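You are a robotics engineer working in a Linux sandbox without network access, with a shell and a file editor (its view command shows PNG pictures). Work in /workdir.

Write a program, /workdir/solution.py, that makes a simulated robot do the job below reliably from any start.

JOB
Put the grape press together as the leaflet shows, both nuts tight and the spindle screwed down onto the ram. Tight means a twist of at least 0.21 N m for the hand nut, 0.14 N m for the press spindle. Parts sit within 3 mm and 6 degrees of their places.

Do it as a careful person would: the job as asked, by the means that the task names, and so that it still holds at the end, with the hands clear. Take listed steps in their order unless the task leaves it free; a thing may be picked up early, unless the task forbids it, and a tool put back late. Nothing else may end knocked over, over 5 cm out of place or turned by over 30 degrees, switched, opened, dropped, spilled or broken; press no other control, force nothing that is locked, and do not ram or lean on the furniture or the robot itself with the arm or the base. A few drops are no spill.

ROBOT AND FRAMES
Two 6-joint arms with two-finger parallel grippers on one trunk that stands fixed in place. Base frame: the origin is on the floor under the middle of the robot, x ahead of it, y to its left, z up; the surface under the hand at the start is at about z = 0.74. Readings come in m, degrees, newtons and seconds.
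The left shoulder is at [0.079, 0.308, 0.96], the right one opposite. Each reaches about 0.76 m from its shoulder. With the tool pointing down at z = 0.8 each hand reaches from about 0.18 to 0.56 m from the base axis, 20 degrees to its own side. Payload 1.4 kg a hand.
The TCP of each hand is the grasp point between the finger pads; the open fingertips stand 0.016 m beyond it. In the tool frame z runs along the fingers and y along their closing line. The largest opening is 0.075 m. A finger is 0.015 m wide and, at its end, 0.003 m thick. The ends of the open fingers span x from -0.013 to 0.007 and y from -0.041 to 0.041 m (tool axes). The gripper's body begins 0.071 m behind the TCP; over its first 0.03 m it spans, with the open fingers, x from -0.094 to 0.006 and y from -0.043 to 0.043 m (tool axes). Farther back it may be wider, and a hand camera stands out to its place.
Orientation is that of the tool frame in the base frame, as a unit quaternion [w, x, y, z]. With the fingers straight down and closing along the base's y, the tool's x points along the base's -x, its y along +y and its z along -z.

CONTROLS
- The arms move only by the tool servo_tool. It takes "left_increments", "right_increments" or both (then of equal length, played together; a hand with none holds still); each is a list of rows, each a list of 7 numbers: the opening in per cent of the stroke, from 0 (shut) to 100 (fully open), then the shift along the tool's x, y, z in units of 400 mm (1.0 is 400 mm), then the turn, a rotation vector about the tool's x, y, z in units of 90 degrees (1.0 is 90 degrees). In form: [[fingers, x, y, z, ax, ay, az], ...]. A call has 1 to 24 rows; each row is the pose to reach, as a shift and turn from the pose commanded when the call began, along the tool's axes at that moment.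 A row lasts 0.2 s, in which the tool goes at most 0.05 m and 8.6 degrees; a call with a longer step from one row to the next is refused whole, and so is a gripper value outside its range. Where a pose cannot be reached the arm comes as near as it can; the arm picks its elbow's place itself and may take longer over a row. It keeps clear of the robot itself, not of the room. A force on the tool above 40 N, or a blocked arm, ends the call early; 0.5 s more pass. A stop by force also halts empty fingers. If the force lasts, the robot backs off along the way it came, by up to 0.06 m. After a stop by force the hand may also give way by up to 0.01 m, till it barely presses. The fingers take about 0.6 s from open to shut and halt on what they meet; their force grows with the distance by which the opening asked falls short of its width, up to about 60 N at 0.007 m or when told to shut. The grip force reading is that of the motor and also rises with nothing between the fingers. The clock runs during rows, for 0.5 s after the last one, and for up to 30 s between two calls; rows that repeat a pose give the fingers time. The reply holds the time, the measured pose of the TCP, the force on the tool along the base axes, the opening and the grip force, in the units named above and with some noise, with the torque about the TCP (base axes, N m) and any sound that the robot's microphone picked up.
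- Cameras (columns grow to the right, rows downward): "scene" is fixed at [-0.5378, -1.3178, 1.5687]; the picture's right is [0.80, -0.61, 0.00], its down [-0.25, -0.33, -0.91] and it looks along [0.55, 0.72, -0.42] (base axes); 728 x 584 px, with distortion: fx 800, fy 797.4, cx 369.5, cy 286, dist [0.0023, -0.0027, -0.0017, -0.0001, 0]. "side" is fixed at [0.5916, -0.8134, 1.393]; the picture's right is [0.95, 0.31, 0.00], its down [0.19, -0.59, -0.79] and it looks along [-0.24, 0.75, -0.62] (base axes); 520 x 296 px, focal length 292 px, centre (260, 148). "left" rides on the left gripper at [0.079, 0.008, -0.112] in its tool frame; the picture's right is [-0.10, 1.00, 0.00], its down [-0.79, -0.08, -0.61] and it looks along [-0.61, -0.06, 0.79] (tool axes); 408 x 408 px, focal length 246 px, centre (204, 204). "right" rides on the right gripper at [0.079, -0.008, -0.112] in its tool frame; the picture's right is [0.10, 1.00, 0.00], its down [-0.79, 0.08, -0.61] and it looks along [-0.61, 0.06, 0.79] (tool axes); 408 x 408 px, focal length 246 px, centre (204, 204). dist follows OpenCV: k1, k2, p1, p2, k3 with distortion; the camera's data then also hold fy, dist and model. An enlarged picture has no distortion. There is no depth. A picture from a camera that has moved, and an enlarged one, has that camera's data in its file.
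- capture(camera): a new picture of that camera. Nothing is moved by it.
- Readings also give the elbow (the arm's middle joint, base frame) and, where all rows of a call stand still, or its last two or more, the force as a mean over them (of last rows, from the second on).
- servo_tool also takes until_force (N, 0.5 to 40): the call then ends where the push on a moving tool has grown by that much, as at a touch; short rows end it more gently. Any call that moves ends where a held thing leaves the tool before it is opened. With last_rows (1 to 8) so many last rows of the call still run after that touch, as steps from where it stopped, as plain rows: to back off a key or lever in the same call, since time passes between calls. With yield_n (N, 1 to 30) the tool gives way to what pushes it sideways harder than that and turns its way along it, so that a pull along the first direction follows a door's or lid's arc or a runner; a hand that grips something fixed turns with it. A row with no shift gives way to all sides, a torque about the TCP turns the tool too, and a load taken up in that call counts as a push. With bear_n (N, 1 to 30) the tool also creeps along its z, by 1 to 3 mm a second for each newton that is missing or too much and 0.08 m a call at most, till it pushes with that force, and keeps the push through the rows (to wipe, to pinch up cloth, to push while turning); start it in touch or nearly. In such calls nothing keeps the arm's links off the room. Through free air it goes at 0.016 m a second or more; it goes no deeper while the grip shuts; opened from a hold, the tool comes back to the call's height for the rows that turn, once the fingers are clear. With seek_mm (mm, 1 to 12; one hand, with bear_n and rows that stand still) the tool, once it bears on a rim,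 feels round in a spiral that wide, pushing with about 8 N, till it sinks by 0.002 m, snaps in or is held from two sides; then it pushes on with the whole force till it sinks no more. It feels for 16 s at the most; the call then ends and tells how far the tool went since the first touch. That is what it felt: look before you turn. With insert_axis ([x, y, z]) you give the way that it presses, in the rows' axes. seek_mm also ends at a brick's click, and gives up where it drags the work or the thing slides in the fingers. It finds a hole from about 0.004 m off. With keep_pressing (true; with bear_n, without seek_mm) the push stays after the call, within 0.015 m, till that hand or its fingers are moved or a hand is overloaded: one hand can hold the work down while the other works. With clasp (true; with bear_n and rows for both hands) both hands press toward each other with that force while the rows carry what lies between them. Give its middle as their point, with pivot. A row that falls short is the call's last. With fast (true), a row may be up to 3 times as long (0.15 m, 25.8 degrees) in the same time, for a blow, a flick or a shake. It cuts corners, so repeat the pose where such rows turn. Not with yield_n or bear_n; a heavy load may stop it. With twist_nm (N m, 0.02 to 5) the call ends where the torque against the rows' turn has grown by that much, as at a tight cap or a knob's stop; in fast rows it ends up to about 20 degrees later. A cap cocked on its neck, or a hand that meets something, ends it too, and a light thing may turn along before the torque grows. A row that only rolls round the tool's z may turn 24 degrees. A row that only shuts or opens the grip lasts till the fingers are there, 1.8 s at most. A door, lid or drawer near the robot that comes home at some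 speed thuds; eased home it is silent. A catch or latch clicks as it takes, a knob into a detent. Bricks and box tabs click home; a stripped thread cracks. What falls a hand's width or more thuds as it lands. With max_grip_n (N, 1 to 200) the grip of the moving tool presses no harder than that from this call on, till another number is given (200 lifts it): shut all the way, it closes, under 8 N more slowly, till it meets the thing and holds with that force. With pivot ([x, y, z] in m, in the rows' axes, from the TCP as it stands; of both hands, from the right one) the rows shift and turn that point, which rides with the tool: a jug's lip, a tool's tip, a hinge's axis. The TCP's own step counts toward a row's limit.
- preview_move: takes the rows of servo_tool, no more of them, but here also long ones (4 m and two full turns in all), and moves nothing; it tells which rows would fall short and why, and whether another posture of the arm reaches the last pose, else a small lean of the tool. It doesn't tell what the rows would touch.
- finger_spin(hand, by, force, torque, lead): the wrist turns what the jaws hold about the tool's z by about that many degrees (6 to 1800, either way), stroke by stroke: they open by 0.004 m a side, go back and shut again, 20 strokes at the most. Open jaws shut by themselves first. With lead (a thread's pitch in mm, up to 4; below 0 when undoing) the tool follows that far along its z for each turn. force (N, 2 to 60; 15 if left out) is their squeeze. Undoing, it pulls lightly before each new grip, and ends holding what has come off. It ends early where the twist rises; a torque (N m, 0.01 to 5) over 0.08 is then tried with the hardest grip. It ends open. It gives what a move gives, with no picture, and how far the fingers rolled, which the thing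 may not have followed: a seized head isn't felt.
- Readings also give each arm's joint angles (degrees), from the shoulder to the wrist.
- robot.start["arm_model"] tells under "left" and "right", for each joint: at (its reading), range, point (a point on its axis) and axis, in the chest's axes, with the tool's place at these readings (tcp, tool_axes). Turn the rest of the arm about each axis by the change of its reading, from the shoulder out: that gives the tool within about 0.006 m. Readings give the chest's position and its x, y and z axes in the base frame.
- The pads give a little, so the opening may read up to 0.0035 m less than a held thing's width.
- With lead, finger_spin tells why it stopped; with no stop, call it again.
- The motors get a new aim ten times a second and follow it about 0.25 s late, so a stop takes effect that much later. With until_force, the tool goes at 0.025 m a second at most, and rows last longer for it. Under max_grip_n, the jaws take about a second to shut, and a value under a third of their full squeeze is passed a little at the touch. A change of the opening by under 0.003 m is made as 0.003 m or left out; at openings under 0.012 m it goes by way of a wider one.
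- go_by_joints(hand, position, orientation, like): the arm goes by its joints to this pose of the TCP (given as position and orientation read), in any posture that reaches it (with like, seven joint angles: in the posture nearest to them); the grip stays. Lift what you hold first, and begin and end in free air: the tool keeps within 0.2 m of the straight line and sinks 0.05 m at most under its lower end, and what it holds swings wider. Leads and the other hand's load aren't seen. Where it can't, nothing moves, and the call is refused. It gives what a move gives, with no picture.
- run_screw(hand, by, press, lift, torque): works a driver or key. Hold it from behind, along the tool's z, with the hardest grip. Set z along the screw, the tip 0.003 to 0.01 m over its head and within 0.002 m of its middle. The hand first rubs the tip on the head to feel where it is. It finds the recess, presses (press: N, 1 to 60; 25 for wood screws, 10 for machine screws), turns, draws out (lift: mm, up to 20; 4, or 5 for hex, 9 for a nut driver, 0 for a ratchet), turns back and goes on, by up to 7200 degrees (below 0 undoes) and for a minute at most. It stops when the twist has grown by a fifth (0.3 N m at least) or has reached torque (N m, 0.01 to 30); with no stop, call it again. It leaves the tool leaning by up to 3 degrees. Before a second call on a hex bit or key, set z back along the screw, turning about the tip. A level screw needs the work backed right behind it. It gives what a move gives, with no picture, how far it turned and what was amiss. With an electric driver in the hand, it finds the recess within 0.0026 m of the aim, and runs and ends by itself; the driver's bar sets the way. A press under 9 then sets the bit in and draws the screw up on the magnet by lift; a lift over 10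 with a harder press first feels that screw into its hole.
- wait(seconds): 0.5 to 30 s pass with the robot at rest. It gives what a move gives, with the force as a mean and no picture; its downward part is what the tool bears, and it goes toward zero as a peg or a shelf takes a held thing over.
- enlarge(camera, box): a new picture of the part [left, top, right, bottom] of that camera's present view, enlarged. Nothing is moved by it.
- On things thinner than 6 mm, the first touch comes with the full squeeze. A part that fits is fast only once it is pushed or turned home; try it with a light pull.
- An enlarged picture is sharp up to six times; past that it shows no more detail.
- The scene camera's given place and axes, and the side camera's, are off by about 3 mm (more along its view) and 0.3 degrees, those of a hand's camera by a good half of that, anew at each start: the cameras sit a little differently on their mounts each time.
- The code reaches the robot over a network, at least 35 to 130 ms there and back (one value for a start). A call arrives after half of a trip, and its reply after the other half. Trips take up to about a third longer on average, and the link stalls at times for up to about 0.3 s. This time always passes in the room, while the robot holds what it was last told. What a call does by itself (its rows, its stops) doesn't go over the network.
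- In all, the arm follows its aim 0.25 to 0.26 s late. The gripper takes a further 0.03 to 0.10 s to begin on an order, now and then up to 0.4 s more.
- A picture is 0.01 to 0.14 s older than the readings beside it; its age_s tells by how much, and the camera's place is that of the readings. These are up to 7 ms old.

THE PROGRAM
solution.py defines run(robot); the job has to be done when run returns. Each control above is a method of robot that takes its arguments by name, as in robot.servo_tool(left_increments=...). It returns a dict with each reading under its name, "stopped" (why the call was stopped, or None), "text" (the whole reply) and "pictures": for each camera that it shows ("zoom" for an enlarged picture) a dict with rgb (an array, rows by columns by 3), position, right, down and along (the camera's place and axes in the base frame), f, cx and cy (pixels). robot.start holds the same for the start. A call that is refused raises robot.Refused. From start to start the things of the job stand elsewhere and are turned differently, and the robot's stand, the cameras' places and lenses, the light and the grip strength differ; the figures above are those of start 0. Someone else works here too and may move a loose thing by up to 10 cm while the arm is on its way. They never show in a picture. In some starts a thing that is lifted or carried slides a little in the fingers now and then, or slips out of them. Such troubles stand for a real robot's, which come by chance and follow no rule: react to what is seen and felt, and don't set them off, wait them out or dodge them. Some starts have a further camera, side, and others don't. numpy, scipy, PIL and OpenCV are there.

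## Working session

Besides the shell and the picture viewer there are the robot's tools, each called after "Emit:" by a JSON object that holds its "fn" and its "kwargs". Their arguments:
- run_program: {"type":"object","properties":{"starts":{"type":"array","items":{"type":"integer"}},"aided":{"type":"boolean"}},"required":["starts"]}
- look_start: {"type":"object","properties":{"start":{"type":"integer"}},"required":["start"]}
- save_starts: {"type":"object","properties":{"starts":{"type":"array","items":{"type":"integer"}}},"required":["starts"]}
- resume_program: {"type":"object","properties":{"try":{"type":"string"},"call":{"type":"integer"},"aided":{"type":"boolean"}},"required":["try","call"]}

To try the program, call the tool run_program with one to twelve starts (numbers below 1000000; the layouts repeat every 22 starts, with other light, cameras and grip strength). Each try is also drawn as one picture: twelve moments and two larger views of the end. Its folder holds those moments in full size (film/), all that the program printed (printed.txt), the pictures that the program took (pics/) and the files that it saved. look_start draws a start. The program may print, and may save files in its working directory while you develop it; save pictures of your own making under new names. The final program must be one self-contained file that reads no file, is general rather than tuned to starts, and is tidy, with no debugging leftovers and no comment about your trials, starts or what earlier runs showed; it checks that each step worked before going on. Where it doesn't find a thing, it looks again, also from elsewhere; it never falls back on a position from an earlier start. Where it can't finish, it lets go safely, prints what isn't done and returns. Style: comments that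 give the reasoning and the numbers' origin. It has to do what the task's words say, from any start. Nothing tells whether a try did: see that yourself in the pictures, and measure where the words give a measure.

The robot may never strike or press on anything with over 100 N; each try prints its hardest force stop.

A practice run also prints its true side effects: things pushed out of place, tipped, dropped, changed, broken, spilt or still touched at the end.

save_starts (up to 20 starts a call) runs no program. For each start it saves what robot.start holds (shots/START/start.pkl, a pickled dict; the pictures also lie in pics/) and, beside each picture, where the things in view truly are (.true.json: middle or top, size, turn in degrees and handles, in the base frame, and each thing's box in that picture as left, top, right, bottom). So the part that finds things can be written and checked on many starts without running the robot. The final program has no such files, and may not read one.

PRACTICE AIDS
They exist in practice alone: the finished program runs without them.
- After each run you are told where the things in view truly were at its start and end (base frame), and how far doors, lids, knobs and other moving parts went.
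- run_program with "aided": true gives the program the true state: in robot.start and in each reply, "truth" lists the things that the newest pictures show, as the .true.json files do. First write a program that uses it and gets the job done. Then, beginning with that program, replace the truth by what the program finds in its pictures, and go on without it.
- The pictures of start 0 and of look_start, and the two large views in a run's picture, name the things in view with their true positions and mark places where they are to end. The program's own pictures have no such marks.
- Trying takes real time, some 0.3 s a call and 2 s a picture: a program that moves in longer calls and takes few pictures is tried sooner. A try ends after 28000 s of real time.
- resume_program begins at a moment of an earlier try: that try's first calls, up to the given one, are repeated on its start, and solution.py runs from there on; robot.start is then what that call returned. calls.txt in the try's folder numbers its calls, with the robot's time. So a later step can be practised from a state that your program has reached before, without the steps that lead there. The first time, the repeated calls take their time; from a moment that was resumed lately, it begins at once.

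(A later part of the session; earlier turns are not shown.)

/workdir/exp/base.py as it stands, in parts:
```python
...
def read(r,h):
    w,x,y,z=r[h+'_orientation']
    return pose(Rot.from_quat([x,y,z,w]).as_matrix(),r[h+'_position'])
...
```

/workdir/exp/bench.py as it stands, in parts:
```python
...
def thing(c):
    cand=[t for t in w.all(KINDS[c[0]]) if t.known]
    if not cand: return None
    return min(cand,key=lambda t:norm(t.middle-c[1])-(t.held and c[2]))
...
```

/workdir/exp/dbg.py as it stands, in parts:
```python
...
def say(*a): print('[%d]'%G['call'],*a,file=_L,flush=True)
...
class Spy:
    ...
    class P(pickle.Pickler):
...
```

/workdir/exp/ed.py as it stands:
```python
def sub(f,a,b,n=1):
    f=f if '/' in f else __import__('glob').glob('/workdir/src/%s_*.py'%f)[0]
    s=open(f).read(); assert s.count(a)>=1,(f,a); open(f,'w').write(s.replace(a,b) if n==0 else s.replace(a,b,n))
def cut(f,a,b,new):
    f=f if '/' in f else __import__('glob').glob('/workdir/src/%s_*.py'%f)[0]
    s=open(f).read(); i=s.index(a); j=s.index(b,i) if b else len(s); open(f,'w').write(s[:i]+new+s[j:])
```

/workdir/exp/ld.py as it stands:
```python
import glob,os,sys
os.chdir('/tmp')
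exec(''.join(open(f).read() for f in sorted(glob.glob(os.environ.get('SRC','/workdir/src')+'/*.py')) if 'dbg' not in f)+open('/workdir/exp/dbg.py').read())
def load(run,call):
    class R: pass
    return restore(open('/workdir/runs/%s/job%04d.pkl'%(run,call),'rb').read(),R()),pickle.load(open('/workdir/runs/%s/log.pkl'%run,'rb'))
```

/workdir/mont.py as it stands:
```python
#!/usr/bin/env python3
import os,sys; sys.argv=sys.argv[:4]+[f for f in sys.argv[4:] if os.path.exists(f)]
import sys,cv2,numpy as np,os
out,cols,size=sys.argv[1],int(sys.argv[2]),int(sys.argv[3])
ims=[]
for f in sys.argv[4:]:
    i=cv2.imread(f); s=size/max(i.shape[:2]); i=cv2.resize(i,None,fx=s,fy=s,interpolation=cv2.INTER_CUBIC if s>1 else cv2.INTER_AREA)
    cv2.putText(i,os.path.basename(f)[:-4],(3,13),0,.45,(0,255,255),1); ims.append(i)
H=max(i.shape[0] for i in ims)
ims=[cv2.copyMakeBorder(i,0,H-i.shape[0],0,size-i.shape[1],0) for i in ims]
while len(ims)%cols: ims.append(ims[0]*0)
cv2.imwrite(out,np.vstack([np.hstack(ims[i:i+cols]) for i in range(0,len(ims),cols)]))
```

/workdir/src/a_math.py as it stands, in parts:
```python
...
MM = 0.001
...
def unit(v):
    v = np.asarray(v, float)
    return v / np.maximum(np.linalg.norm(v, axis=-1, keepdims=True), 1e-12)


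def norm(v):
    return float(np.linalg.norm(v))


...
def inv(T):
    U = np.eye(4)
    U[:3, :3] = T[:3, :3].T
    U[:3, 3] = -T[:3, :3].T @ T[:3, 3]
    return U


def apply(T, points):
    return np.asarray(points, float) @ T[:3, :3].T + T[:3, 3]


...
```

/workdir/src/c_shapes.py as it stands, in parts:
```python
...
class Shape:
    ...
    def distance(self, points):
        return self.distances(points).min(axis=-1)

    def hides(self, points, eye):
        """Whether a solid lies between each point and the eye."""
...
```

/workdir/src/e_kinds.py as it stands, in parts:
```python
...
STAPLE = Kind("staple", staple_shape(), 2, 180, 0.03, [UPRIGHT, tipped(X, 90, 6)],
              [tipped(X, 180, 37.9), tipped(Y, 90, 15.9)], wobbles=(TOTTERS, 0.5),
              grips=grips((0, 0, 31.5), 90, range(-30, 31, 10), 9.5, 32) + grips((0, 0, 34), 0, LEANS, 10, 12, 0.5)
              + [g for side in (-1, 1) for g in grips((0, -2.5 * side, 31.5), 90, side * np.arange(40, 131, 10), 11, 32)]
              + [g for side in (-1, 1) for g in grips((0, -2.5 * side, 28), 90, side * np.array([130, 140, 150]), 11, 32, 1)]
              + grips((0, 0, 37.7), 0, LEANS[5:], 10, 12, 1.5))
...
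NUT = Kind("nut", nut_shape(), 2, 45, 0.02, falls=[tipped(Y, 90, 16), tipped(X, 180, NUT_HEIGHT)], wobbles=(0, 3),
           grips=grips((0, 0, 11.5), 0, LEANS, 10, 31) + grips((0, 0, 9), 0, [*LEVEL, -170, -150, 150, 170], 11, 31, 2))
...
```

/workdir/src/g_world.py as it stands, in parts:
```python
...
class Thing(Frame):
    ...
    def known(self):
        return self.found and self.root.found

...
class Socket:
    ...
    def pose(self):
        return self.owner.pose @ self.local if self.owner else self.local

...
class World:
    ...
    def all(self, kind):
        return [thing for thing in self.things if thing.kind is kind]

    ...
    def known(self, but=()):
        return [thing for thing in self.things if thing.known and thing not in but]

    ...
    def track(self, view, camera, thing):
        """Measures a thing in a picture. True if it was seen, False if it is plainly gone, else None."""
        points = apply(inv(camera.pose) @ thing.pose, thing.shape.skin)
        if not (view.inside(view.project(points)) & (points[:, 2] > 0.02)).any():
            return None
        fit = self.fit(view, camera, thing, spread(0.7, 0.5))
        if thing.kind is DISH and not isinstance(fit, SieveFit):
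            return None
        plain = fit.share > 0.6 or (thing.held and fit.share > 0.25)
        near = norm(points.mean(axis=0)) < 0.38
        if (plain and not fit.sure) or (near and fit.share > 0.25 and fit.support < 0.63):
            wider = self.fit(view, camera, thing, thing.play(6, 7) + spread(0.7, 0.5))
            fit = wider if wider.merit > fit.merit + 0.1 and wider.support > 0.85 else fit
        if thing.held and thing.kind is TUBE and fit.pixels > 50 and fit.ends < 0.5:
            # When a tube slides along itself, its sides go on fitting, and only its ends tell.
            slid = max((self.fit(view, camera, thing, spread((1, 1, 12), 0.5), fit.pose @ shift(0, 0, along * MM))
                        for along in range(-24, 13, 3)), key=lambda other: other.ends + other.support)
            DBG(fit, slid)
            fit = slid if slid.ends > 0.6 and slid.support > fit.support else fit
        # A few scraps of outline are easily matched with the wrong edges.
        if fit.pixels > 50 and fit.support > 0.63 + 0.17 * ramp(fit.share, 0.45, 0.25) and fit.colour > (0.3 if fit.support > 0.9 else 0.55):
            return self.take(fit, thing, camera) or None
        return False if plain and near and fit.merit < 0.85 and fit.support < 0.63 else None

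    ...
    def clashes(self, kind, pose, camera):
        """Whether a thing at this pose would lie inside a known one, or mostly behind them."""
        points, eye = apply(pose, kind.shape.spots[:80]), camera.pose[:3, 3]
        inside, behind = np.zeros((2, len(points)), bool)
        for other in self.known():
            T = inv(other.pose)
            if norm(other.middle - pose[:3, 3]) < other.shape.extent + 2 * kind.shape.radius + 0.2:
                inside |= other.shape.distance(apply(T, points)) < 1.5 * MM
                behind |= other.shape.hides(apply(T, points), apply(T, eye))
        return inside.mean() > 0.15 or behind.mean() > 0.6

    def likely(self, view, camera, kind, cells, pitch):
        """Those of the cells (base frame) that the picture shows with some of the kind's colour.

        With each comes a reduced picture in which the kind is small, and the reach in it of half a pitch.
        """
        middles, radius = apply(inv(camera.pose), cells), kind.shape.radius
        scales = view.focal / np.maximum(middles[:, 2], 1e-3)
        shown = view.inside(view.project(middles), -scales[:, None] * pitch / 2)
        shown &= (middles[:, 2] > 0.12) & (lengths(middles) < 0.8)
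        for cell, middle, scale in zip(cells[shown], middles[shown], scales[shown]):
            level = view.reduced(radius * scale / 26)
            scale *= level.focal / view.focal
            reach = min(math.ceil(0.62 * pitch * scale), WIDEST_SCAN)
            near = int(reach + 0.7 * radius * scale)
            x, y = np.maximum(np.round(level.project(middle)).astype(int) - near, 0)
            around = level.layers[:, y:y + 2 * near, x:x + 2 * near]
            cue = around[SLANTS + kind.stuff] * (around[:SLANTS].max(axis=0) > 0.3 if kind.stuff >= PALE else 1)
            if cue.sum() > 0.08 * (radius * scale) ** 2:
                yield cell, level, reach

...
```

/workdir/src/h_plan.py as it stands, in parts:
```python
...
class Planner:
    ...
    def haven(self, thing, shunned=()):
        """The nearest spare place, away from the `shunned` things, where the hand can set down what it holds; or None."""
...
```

View /workdir/mine/m.png

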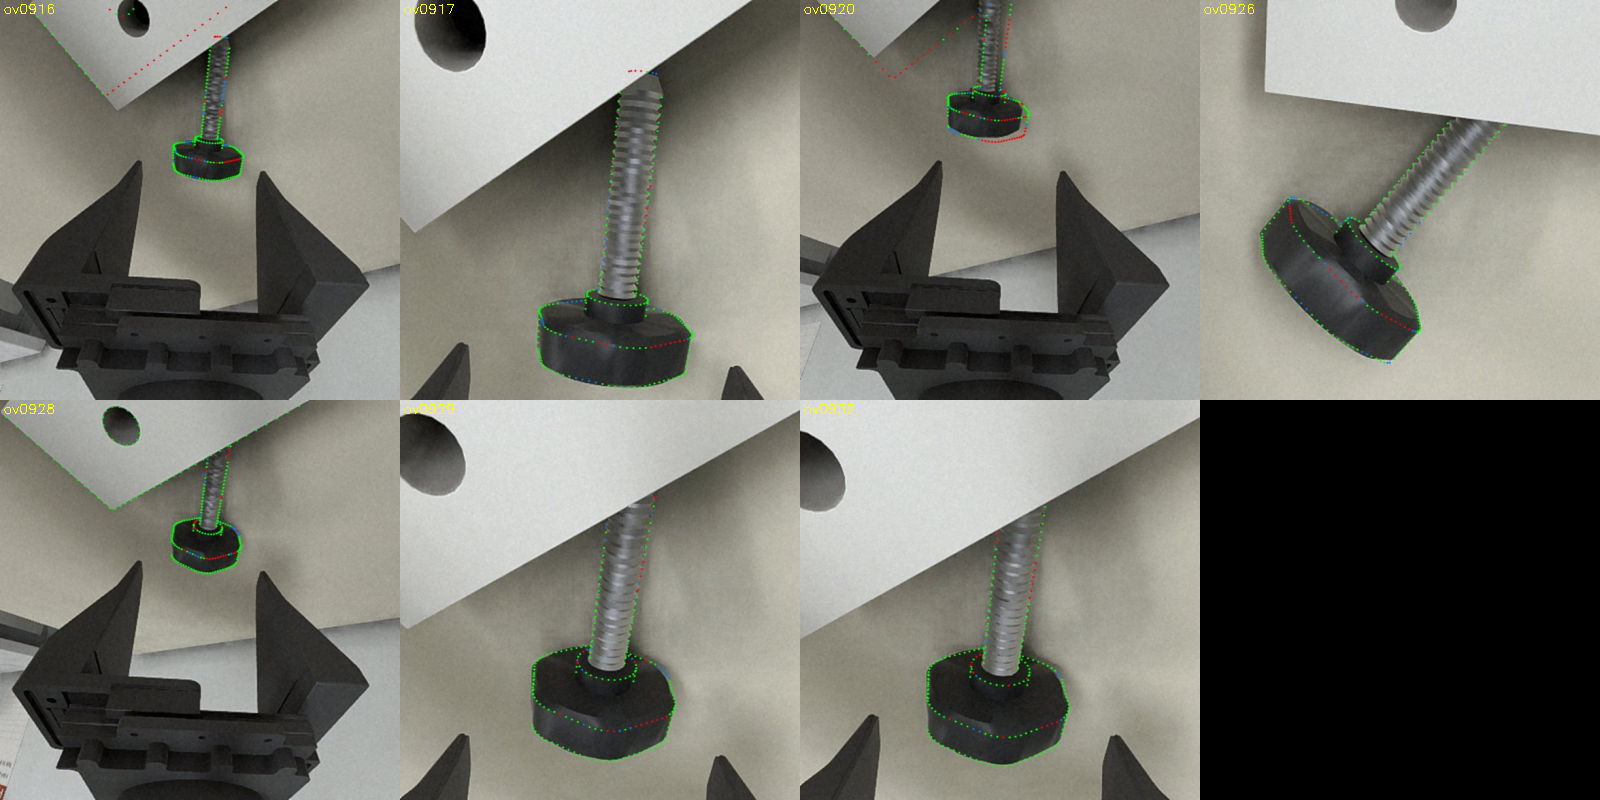

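```bash
cd /workdir && export OMP_NUM_THREADS=1 OPENBLAS_NUM_THREADS=1 && cat > /tmp/e3.py <<'E'
exec(open('/workdir/exp/ed.py').read())
sub('g','''            DBG(fit, slid)
''','')
sub('g','''        """Whether a thing at this pose would lie inside a known one, or mostly behind them."""
        points, eye = apply(pose, kind.shape.spots[:80]), camera.pose[:3, 3]
        inside, behind = np.zeros((2, len(points)), bool)
        for other in self.known():
            T = inv(other.pose)
''','''        """Whether a thing at this pose would lie inside a known one, mostly behind them, or right in front of its twin."""
        points, eye = apply(pose, kind.shape.spots[:80]), camera.pose[:3, 3]
        inside, behind = np.zeros((2, len(points)), bool)
        for other in self.known():
            T, twin = inv(other.pose), apply(inv(pose) @ other.pose, other.shape.spots[:80])
            if other.kind is kind and DBG(kind, pose, kind.shape.hides(twin, apply(inv(pose), eye)).mean()) > 0.5:
                return True
''')
E
python3 /tmp/e3.py; cat > exp/x_slid.py <<'E'
def DBG(kind,pose,m):
    if m>0.2: say('   TWIN',kind.name,apply(pose,kind.shape.middle)/MM,'%.2f'%m)
    return m
E
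(SNAP=287 python3 exp/bench.py 037_start26 287 293 exp/x_slid.py; sed -E 's/ +/ /g' /tmp/b_037_start26/say.txt | cut -c1-200 | head -50)
```

```text
46 s
[290] fallen spindle 15s (687, 42, 765, 44) (689, 38, 762, 48) (676, 67, 757, 73) true (673, 56, 757, 73)
[291] confirm spindle True 1.00/0.94/0.99 z 0.90/0.91 e0.82 [676. 68. 754.] tilt 72 [ 2.7 11.7 -2.6] 
[291] TWIN staple [548.7 -36.2 746. ] 0.41
[291] TWIN staple [545.3 -34.9 746. ] 0.57
[291] TWIN staple [549.4 -38.8 746. ] 0.38
[291] TWIN staple [550.2 -37.4 746. ] 0.51
[291] TWIN staple [548.7 -36.2 746. ] 0.64
[291] TWIN staple [547.8 -26.4 758.6] 0.49
[291] TWIN staple [547.8 -26.4 758.6] 0.51
[291] TWIN staple [554.7 -32.9 762.1] 0.29
[291] TWIN staple [554.3 -28.1 763.1] 0.26
[291] TWIN staple [555. -22. 766.4] 0.29
[291] TWIN staple [547.8 -30.1 769.3] 0.28
[291] TWIN staple [541.3 -24.3 768.4] 0.56
[291] TWIN staple [540.8 -26.7 762.6] 0.64
[291] TWIN staple [540.8 -26.7 762.6] 0.65
[291] TWIN staple [550.9 -29.3 763.8] 0.29
[291] TWIN staple [540.8 -26.7 762.6] 0.65
[291] TWIN staple [541.2 -27.5 762. ] 0.60
[291] TWIN staple [542.8 -26.1 765.5] 0.60
[291] TWIN staple [554. -38.8 761.7] 0.29
[291] TWIN staple [539.7 -25.2 767.3] 0.64
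[291] TWIN staple [546.1 -26.2 771.4] 0.29
[291] TWIN staple [542.5 -29.1 756.4] 0.76
[291] TWIN staple [554.1 -30.6 762.3] 0.28
[291] TWIN staple [543.2 -29.6 757.7] 0.70
[291] TWIN staple [541.2 -27.5 762. ] 0.56
[291] TWIN staple [553.9 -30.3 762.8] 0.29
[291] TWIN staple [555. -35.3 762.7] 0.28
[291] TWIN staple [543.2 -29.6 757.7] 0.54
[291] TWIN staple [548.3 -26.4 771.6] 0.28
[291] TWIN staple [554.7 -32.9 762.1] 0.29
[291] TWIN staple [541.3 -27. 764.1] 0.60
[291] TWIN staple [538.8 -24. 769.2] 0.62
[291] TWIN staple [550.9 -26.6 768.1] 0.29
[291] TWIN staple [542.2 -28.3 759.8] 0.69
[291] TWIN staple [557.1 -23.9 765.2] 0.25
[291] TWIN staple [541.3 -27.3 761.5] 0.70
[291] TWIN staple [541. -27.3 762.5] 0.66
[291] TWIN staple [553.1 -29.1 763.8] 0.28
[291] TWIN staple [540.6 -26.1 765.7] 0.61
[291] TWIN staple [555.5 -36.2 759.1] 0.29
[291] TWIN staple [552.3 -26.2 767.2] 0.26
[291] TWIN staple [551.2 -32. 764.7] 0.28
[291] TWIN staple [538.8 -24. 769.2] 0.55
[291] TWIN staple [542.9 -29.9 755.9] 0.75
[291] TWIN staple [542.1 -28.6 760.2] 0.57
[291] TWIN staple [543.7 -30.2 756.7] 0.72
[291] TWIN staple [548.2 -26.3 771.8] 0.28
[291] TWIN staple [540.2 -26.4 763.9] 0.64
```

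```bash
cd /workdir && export OMP_NUM_THREADS=1 OPENBLAS_NUM_THREADS=1 && grep -n "def hides" -A22 src/c_shapes.py | head -60; cat > /tmp/e3.py <<'E'
exec(open('/workdir/exp/ed.py').read())
cut('g','''        """Whether a thing at this pose would lie inside a known one, mostly behind them, or right''','''    def likely(''','''        """Whether a thing at this pose would lie inside a known one, or mostly behind them."""
        points, eye = apply(pose, kind.shape.spots[:80]), camera.pose[:3, 3]
        inside, behind = np.zeros((2, len(points)), bool)
        for other in self.known():
            T = inv(other.pose)
            if norm(other.middle - pose[:3, 3]) < other.shape.extent + 2 * kind.shape.radius + 0.2:
                inside |= other.shape.distance(apply(T, points)) < 1.5 * MM
                # Right in front of its twin is no better: it would be that twin, seen twice.
                beyond = 0.3 * (other.kind is kind) * (points - eye)
                behind |= other.shape.hides(apply(T, points + beyond), apply(T, eye))
        return inside.mean() > 0.15 or behind.mean() > 0.6

''')
E
python3 /tmp/e3.py; (SNAP=287 python3 exp/bench.py 037_start26 287 293; sed -E 's/ +/ /g' /tmp/b_037_start26/say.txt | cut -c1-200 | head -20)
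```

```text
139:    def hides(self, points, eye):
140-        """Whether a solid lies between each point and the eye."""
141-        p, way = points[:, None], (eye - points + 1e-12)[:, None]
142-        near, far = (self.low - p) / way, (self.high - p) / way
143-        enter = np.maximum(np.minimum(near, far).max(axis=-1), 0)
144-        leave = np.minimum(np.maximum(near, far).min(axis=-1), 1)
145-        off, flat = p[..., :2] - self.axis, lengths(way[..., :2])
146-        closest = -(off * way[..., :2]).sum(axis=-1) / flat ** 2
147-        miss = (off ** 2).sum(axis=-1) - (closest * flat) ** 2
148-        outer, inner = (np.sqrt(np.maximum(r ** 2 - miss, 0)) / flat for r in (self.outer, self.inner))
149-        enter, leave = np.maximum(enter, closest - outer), np.minimum(leave, closest + outer)
150-        return ((enter < leave) & ((enter < closest - inner) | (leave > closest + inner))).any(axis=1)
151-
152-    def outline(self, eye, most=None):
153-        """The edge samples that are seen from the eye."""
154-        sight = unit(eye - self.points)
155-        a, b = (self.face_a * sight).sum(axis=1), (self.face_b * sight).sum(axis=1)
156-        shown = np.flatnonzero((self.side != 0) | np.where(self.bevel > 0, a * b < 0, np.maximum(a, b) > 0.05))
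157-        if most and len(shown) > most:
158-            shown = shown[np.linspace(0, len(shown) - 1, most).astype(int)]
159-        tangents, side, bevel = self.tangents[shown], self.side[shown], self.bevel[shown, None]
160-        outward = self.face_a[shown] + self.face_b[shown]
161-        across = unit(np.cross(tangents, sight[shown]))
43 s
[290] fallen spindle 14s (687, 42, 765, 44) (689, 38, 762, 48) (676, 67, 757, 73) true (673, 56, 757, 73)
[291] confirm spindle True 1.00/0.94/0.99 z 0.90/0.91 e0.82 [676. 68. 754.] tilt 72 [ 2.7 11.7 -2.6] 
[291] fallen staple 13s (556, -35, 760, 45) (555, -33, 762, 45) (555, -33, 762, 46) true (540, 144, 746, 90) (542, -41, 746, 90)
[292] confirm staple True 1.00/0.98/0.99 z 0.91/0.88 e0.70 [546. -22. 770.] tilt 142 [ 4.3 18.9 24.3] WRONG
[292] search: missing []
```

```bash
cd /workdir && export OMP_NUM_THREADS=1 OPENBLAS_NUM_THREADS=1 && cat > exp/x_slid.py <<'E'
_cf=World.confirm
def cf(s,thing,camera,rivals):
    eye=camera.pose[:3,3]
    for o in s.all(thing.kind):
        if o.known:
            for f,pose,so in rivals[:5]:
                pts=apply(camera.pose@f.pose,thing.shape.spots[:80]); T=inv(o.pose)
                say('  twin',o.middle/MM,'cand',apply(camera.pose@f.pose,thing.shape.middle)/MM,'overlap %.2f'%o.shape.hides(apply(T,pts+0.3*(pts-eye)),apply(T,eye)).mean(),'off %.1f'%(norm(np.cross(unit(apply(camera.pose@f.pose,thing.shape.middle)-eye),o.middle-eye))/MM),'%.2f %.2f %.2f'%(f.share,f.support,f.colour))
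    return _cf(s,thing,camera,rivals)
World.confirm=cf
E
(SNAP=287 python3 exp/bench.py 037_start26 287 293 exp/x_slid.py; sed -E 's/ +/ /g' /tmp/b_037_start26/say.txt | cut -c1-200 | head -20); ls /tmp/b_037_start26/*.jpg; python3 mont.py mine/m.png 3 500 /tmp/b_037_start26/ov*.jpg
```

```text
42 s
[290] fallen spindle 14s (687, 42, 765, 44) (689, 38, 762, 48) (676, 67, 757, 73) true (673, 56, 757, 73)
[291] confirm spindle True 1.00/0.94/0.99 z 0.90/0.91 e0.82 [676. 68. 754.] tilt 72 [ 2.7 11.7 -2.6] 
[291] fallen staple 14s (556, -35, 760, 45) (555, -33, 762, 45) (555, -33, 762, 46) true (540, 144, 746, 90) (542, -41, 746, 90)
[291] twin [545.3 -32.4 745.2] cand [554.7 -32.4 761.7] overlap 0.56 off 16.8 1.00 0.98 0.99
[291] twin [545.3 -32.4 745.2] cand [554.8 -32.5 761.7] overlap 0.56 off 16.9 1.00 0.98 0.99
[291] twin [545.3 -32.4 745.2] cand [556.3 -34.5 759.2] overlap 0.51 off 17.1 1.00 0.98 0.99
[291] twin [545.3 -32.4 745.2] cand [549.1 -25.2 771.5] overlap 0.70 off 16.2 1.00 0.99 0.95
[291] twin [545.3 -32.4 745.2] cand [554.6 -33.2 761.6] overlap 0.49 off 16.9 1.00 0.96 0.99
[292] confirm staple True 1.00/0.98/0.99 z 0.91/0.88 e0.70 [546. -22. 770.] tilt 142 [ 4.3 18.9 24.3] WRONG
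[292] search: missing []
/tmp/b_037_start26/ov0289.jpg
/tmp/b_037_start26/ov0291.jpg
/tmp/b_037_start26/ov0292.jpg
```

View /workdir/mine/m.png

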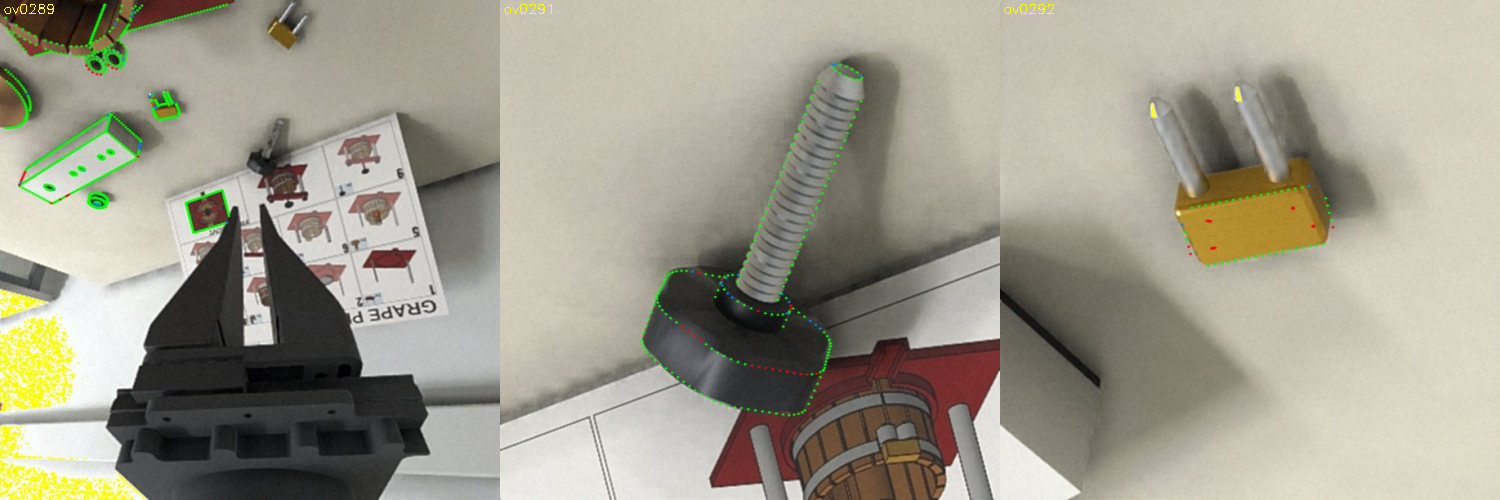

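```bash
cd /workdir && export OMP_NUM_THREADS=1 OPENBLAS_NUM_THREADS=1 && cat > /tmp/e3.py <<'E'
exec(open('/workdir/exp/ed.py').read())
cut('g','''        """Whether a thing at this pose would lie inside a known one, or mostly behind them''','''    def likely(''','''        """Whether a thing at this pose would lie inside a known one, or mostly behind them."""
        points, eye = apply(pose, kind.shape.spots[:80]), camera.pose[:3, 3]
        inside, behind = np.zeros((2, len(points)), bool)
        for other in self.known():
            T = inv(other.pose)
            if norm(other.middle - pose[:3, 3]) < other.shape.extent + 2 * kind.shape.radius + 0.2:
                inside |= other.shape.distance(apply(T, points)) < 1.5 * MM
                behind |= other.shape.hides(apply(T, points), apply(T, eye))
                if other.kind is kind and kind in (STAPLE, NUT) and self.thorough:
                    # Seen end on, these are plain enough to fit on a piece of their twin, so in front of that counts too.
                    inside |= other.shape.hides(apply(T, points + 0.3 * (points - eye)), apply(T, eye))
        return inside.mean() > 0.15 or behind.mean() > 0.6

''')
E
python3 /tmp/e3.py; (SNAP=287 python3 exp/bench.py 037_start26 287 293; sed -E 's/ +/ /g' /tmp/b_037_start26/say.txt | cut -c1-200 | head -20); cat > /tmp/t26.py <<'E'
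exec(open('/workdir/exp/ld.py').read())
job,L=load('037_start26',326)
w=job.world; P=job.planner
th=[t for t in w.things if t.held][0]
import time;t=time.time()
p=P.haven(th); print(p.pose[:3,3],time.time()-t)
E
python3 /tmp/t26.py
```

```text
44 s
[290] fallen spindle 15s (687, 42, 765, 44) (689, 38, 762, 48) (676, 67, 757, 73) true (673, 56, 757, 73)
[291] confirm spindle True 1.00/0.94/0.99 z 0.90/0.91 e0.82 [676. 68. 754.] tilt 72 [ 2.7 11.7 -2.6] 
[291] fallen staple 14s true (540, 144, 746, 90) (542, -41, 746, 90)
[291] confirm staple False 0.99/0.94/0.99 z 0.67/0.96 e0.63 [539. 155. 746.] tilt 90 [-1. 11.1 -0.2] WRONG
[291] search: missing ['staple']
[ 0.5 -0.   0.8] 3.7405612468719482
```

```bash
cd /workdir && head -c 700 exp/drop.py; echo; cat build.sh; python3 exp/mkdrop.py 26:half,half && head -c 300 exp/drop.py && ./build.sh exp/dbg.py exp/drop.py
```

```text
PLAN={(0.36, 0.22, 0.96, 0.32, -0.09, 0.96): ['nut'], (0.24, 0.49, 1.01, 0.28, -0.43, 0.96): ['spindle'], (0.26, 0.46, 0.96, 0.31, -0.11, 0.96): ['half'], (0.27, 0.35, 1.02, 0.31, -0.36, 0.96): ['nut']}
_tv=Worker.travel; _put=Worker.put; DROPPED=[]
def _p(s,t,p,*a,**k): G['togoal']=p.owner is not None and p.owner.root.kind is PAN; return _put(s,t,p,*a,**k)
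Worker.put=_p
def _t(s,q):
    st=s.world.robot.start; me=np.r_[st['left_position'],st['right_position']]; kinds=next((v for k,v in PLAN.items() if norm(me-k)<.02),[]); t=s.held
    if not(t and G.pop('togoal',0) and any(k in t.kind.name for k in kinds) and t not in DROPPED): return _tv(s,q)
    DROPPED.append(t); s.parked=False; rng=np.
#!/bin/bash
cd /workdir; cat src/*.py "$@" > solution.py; python3 -m pyflakes solution.py 2>/dev/null | head; python3 -c "import ast;ast.parse(open('/workdir/solution.py').read())"
{(0.26, 0.46, 0.96, 0.31, -0.11, 0.96): ['half', 'half']}

PLAN={(0.26, 0.46, 0.96, 0.31, -0.11, 0.96): ['half', 'half']}
_tv=Worker.travel; _put=Worker.put; DROPPED=[]
def _p(s,t,p,*a,**k): G['togoal']=p.owner is not None and p.owner.root.kind is PAN; return _put(s,t,p,*a,**k)
Worker.put=_p
def _t(s,q):
    st=s.world.robot.start; me=np.r_[st['left_positi
```

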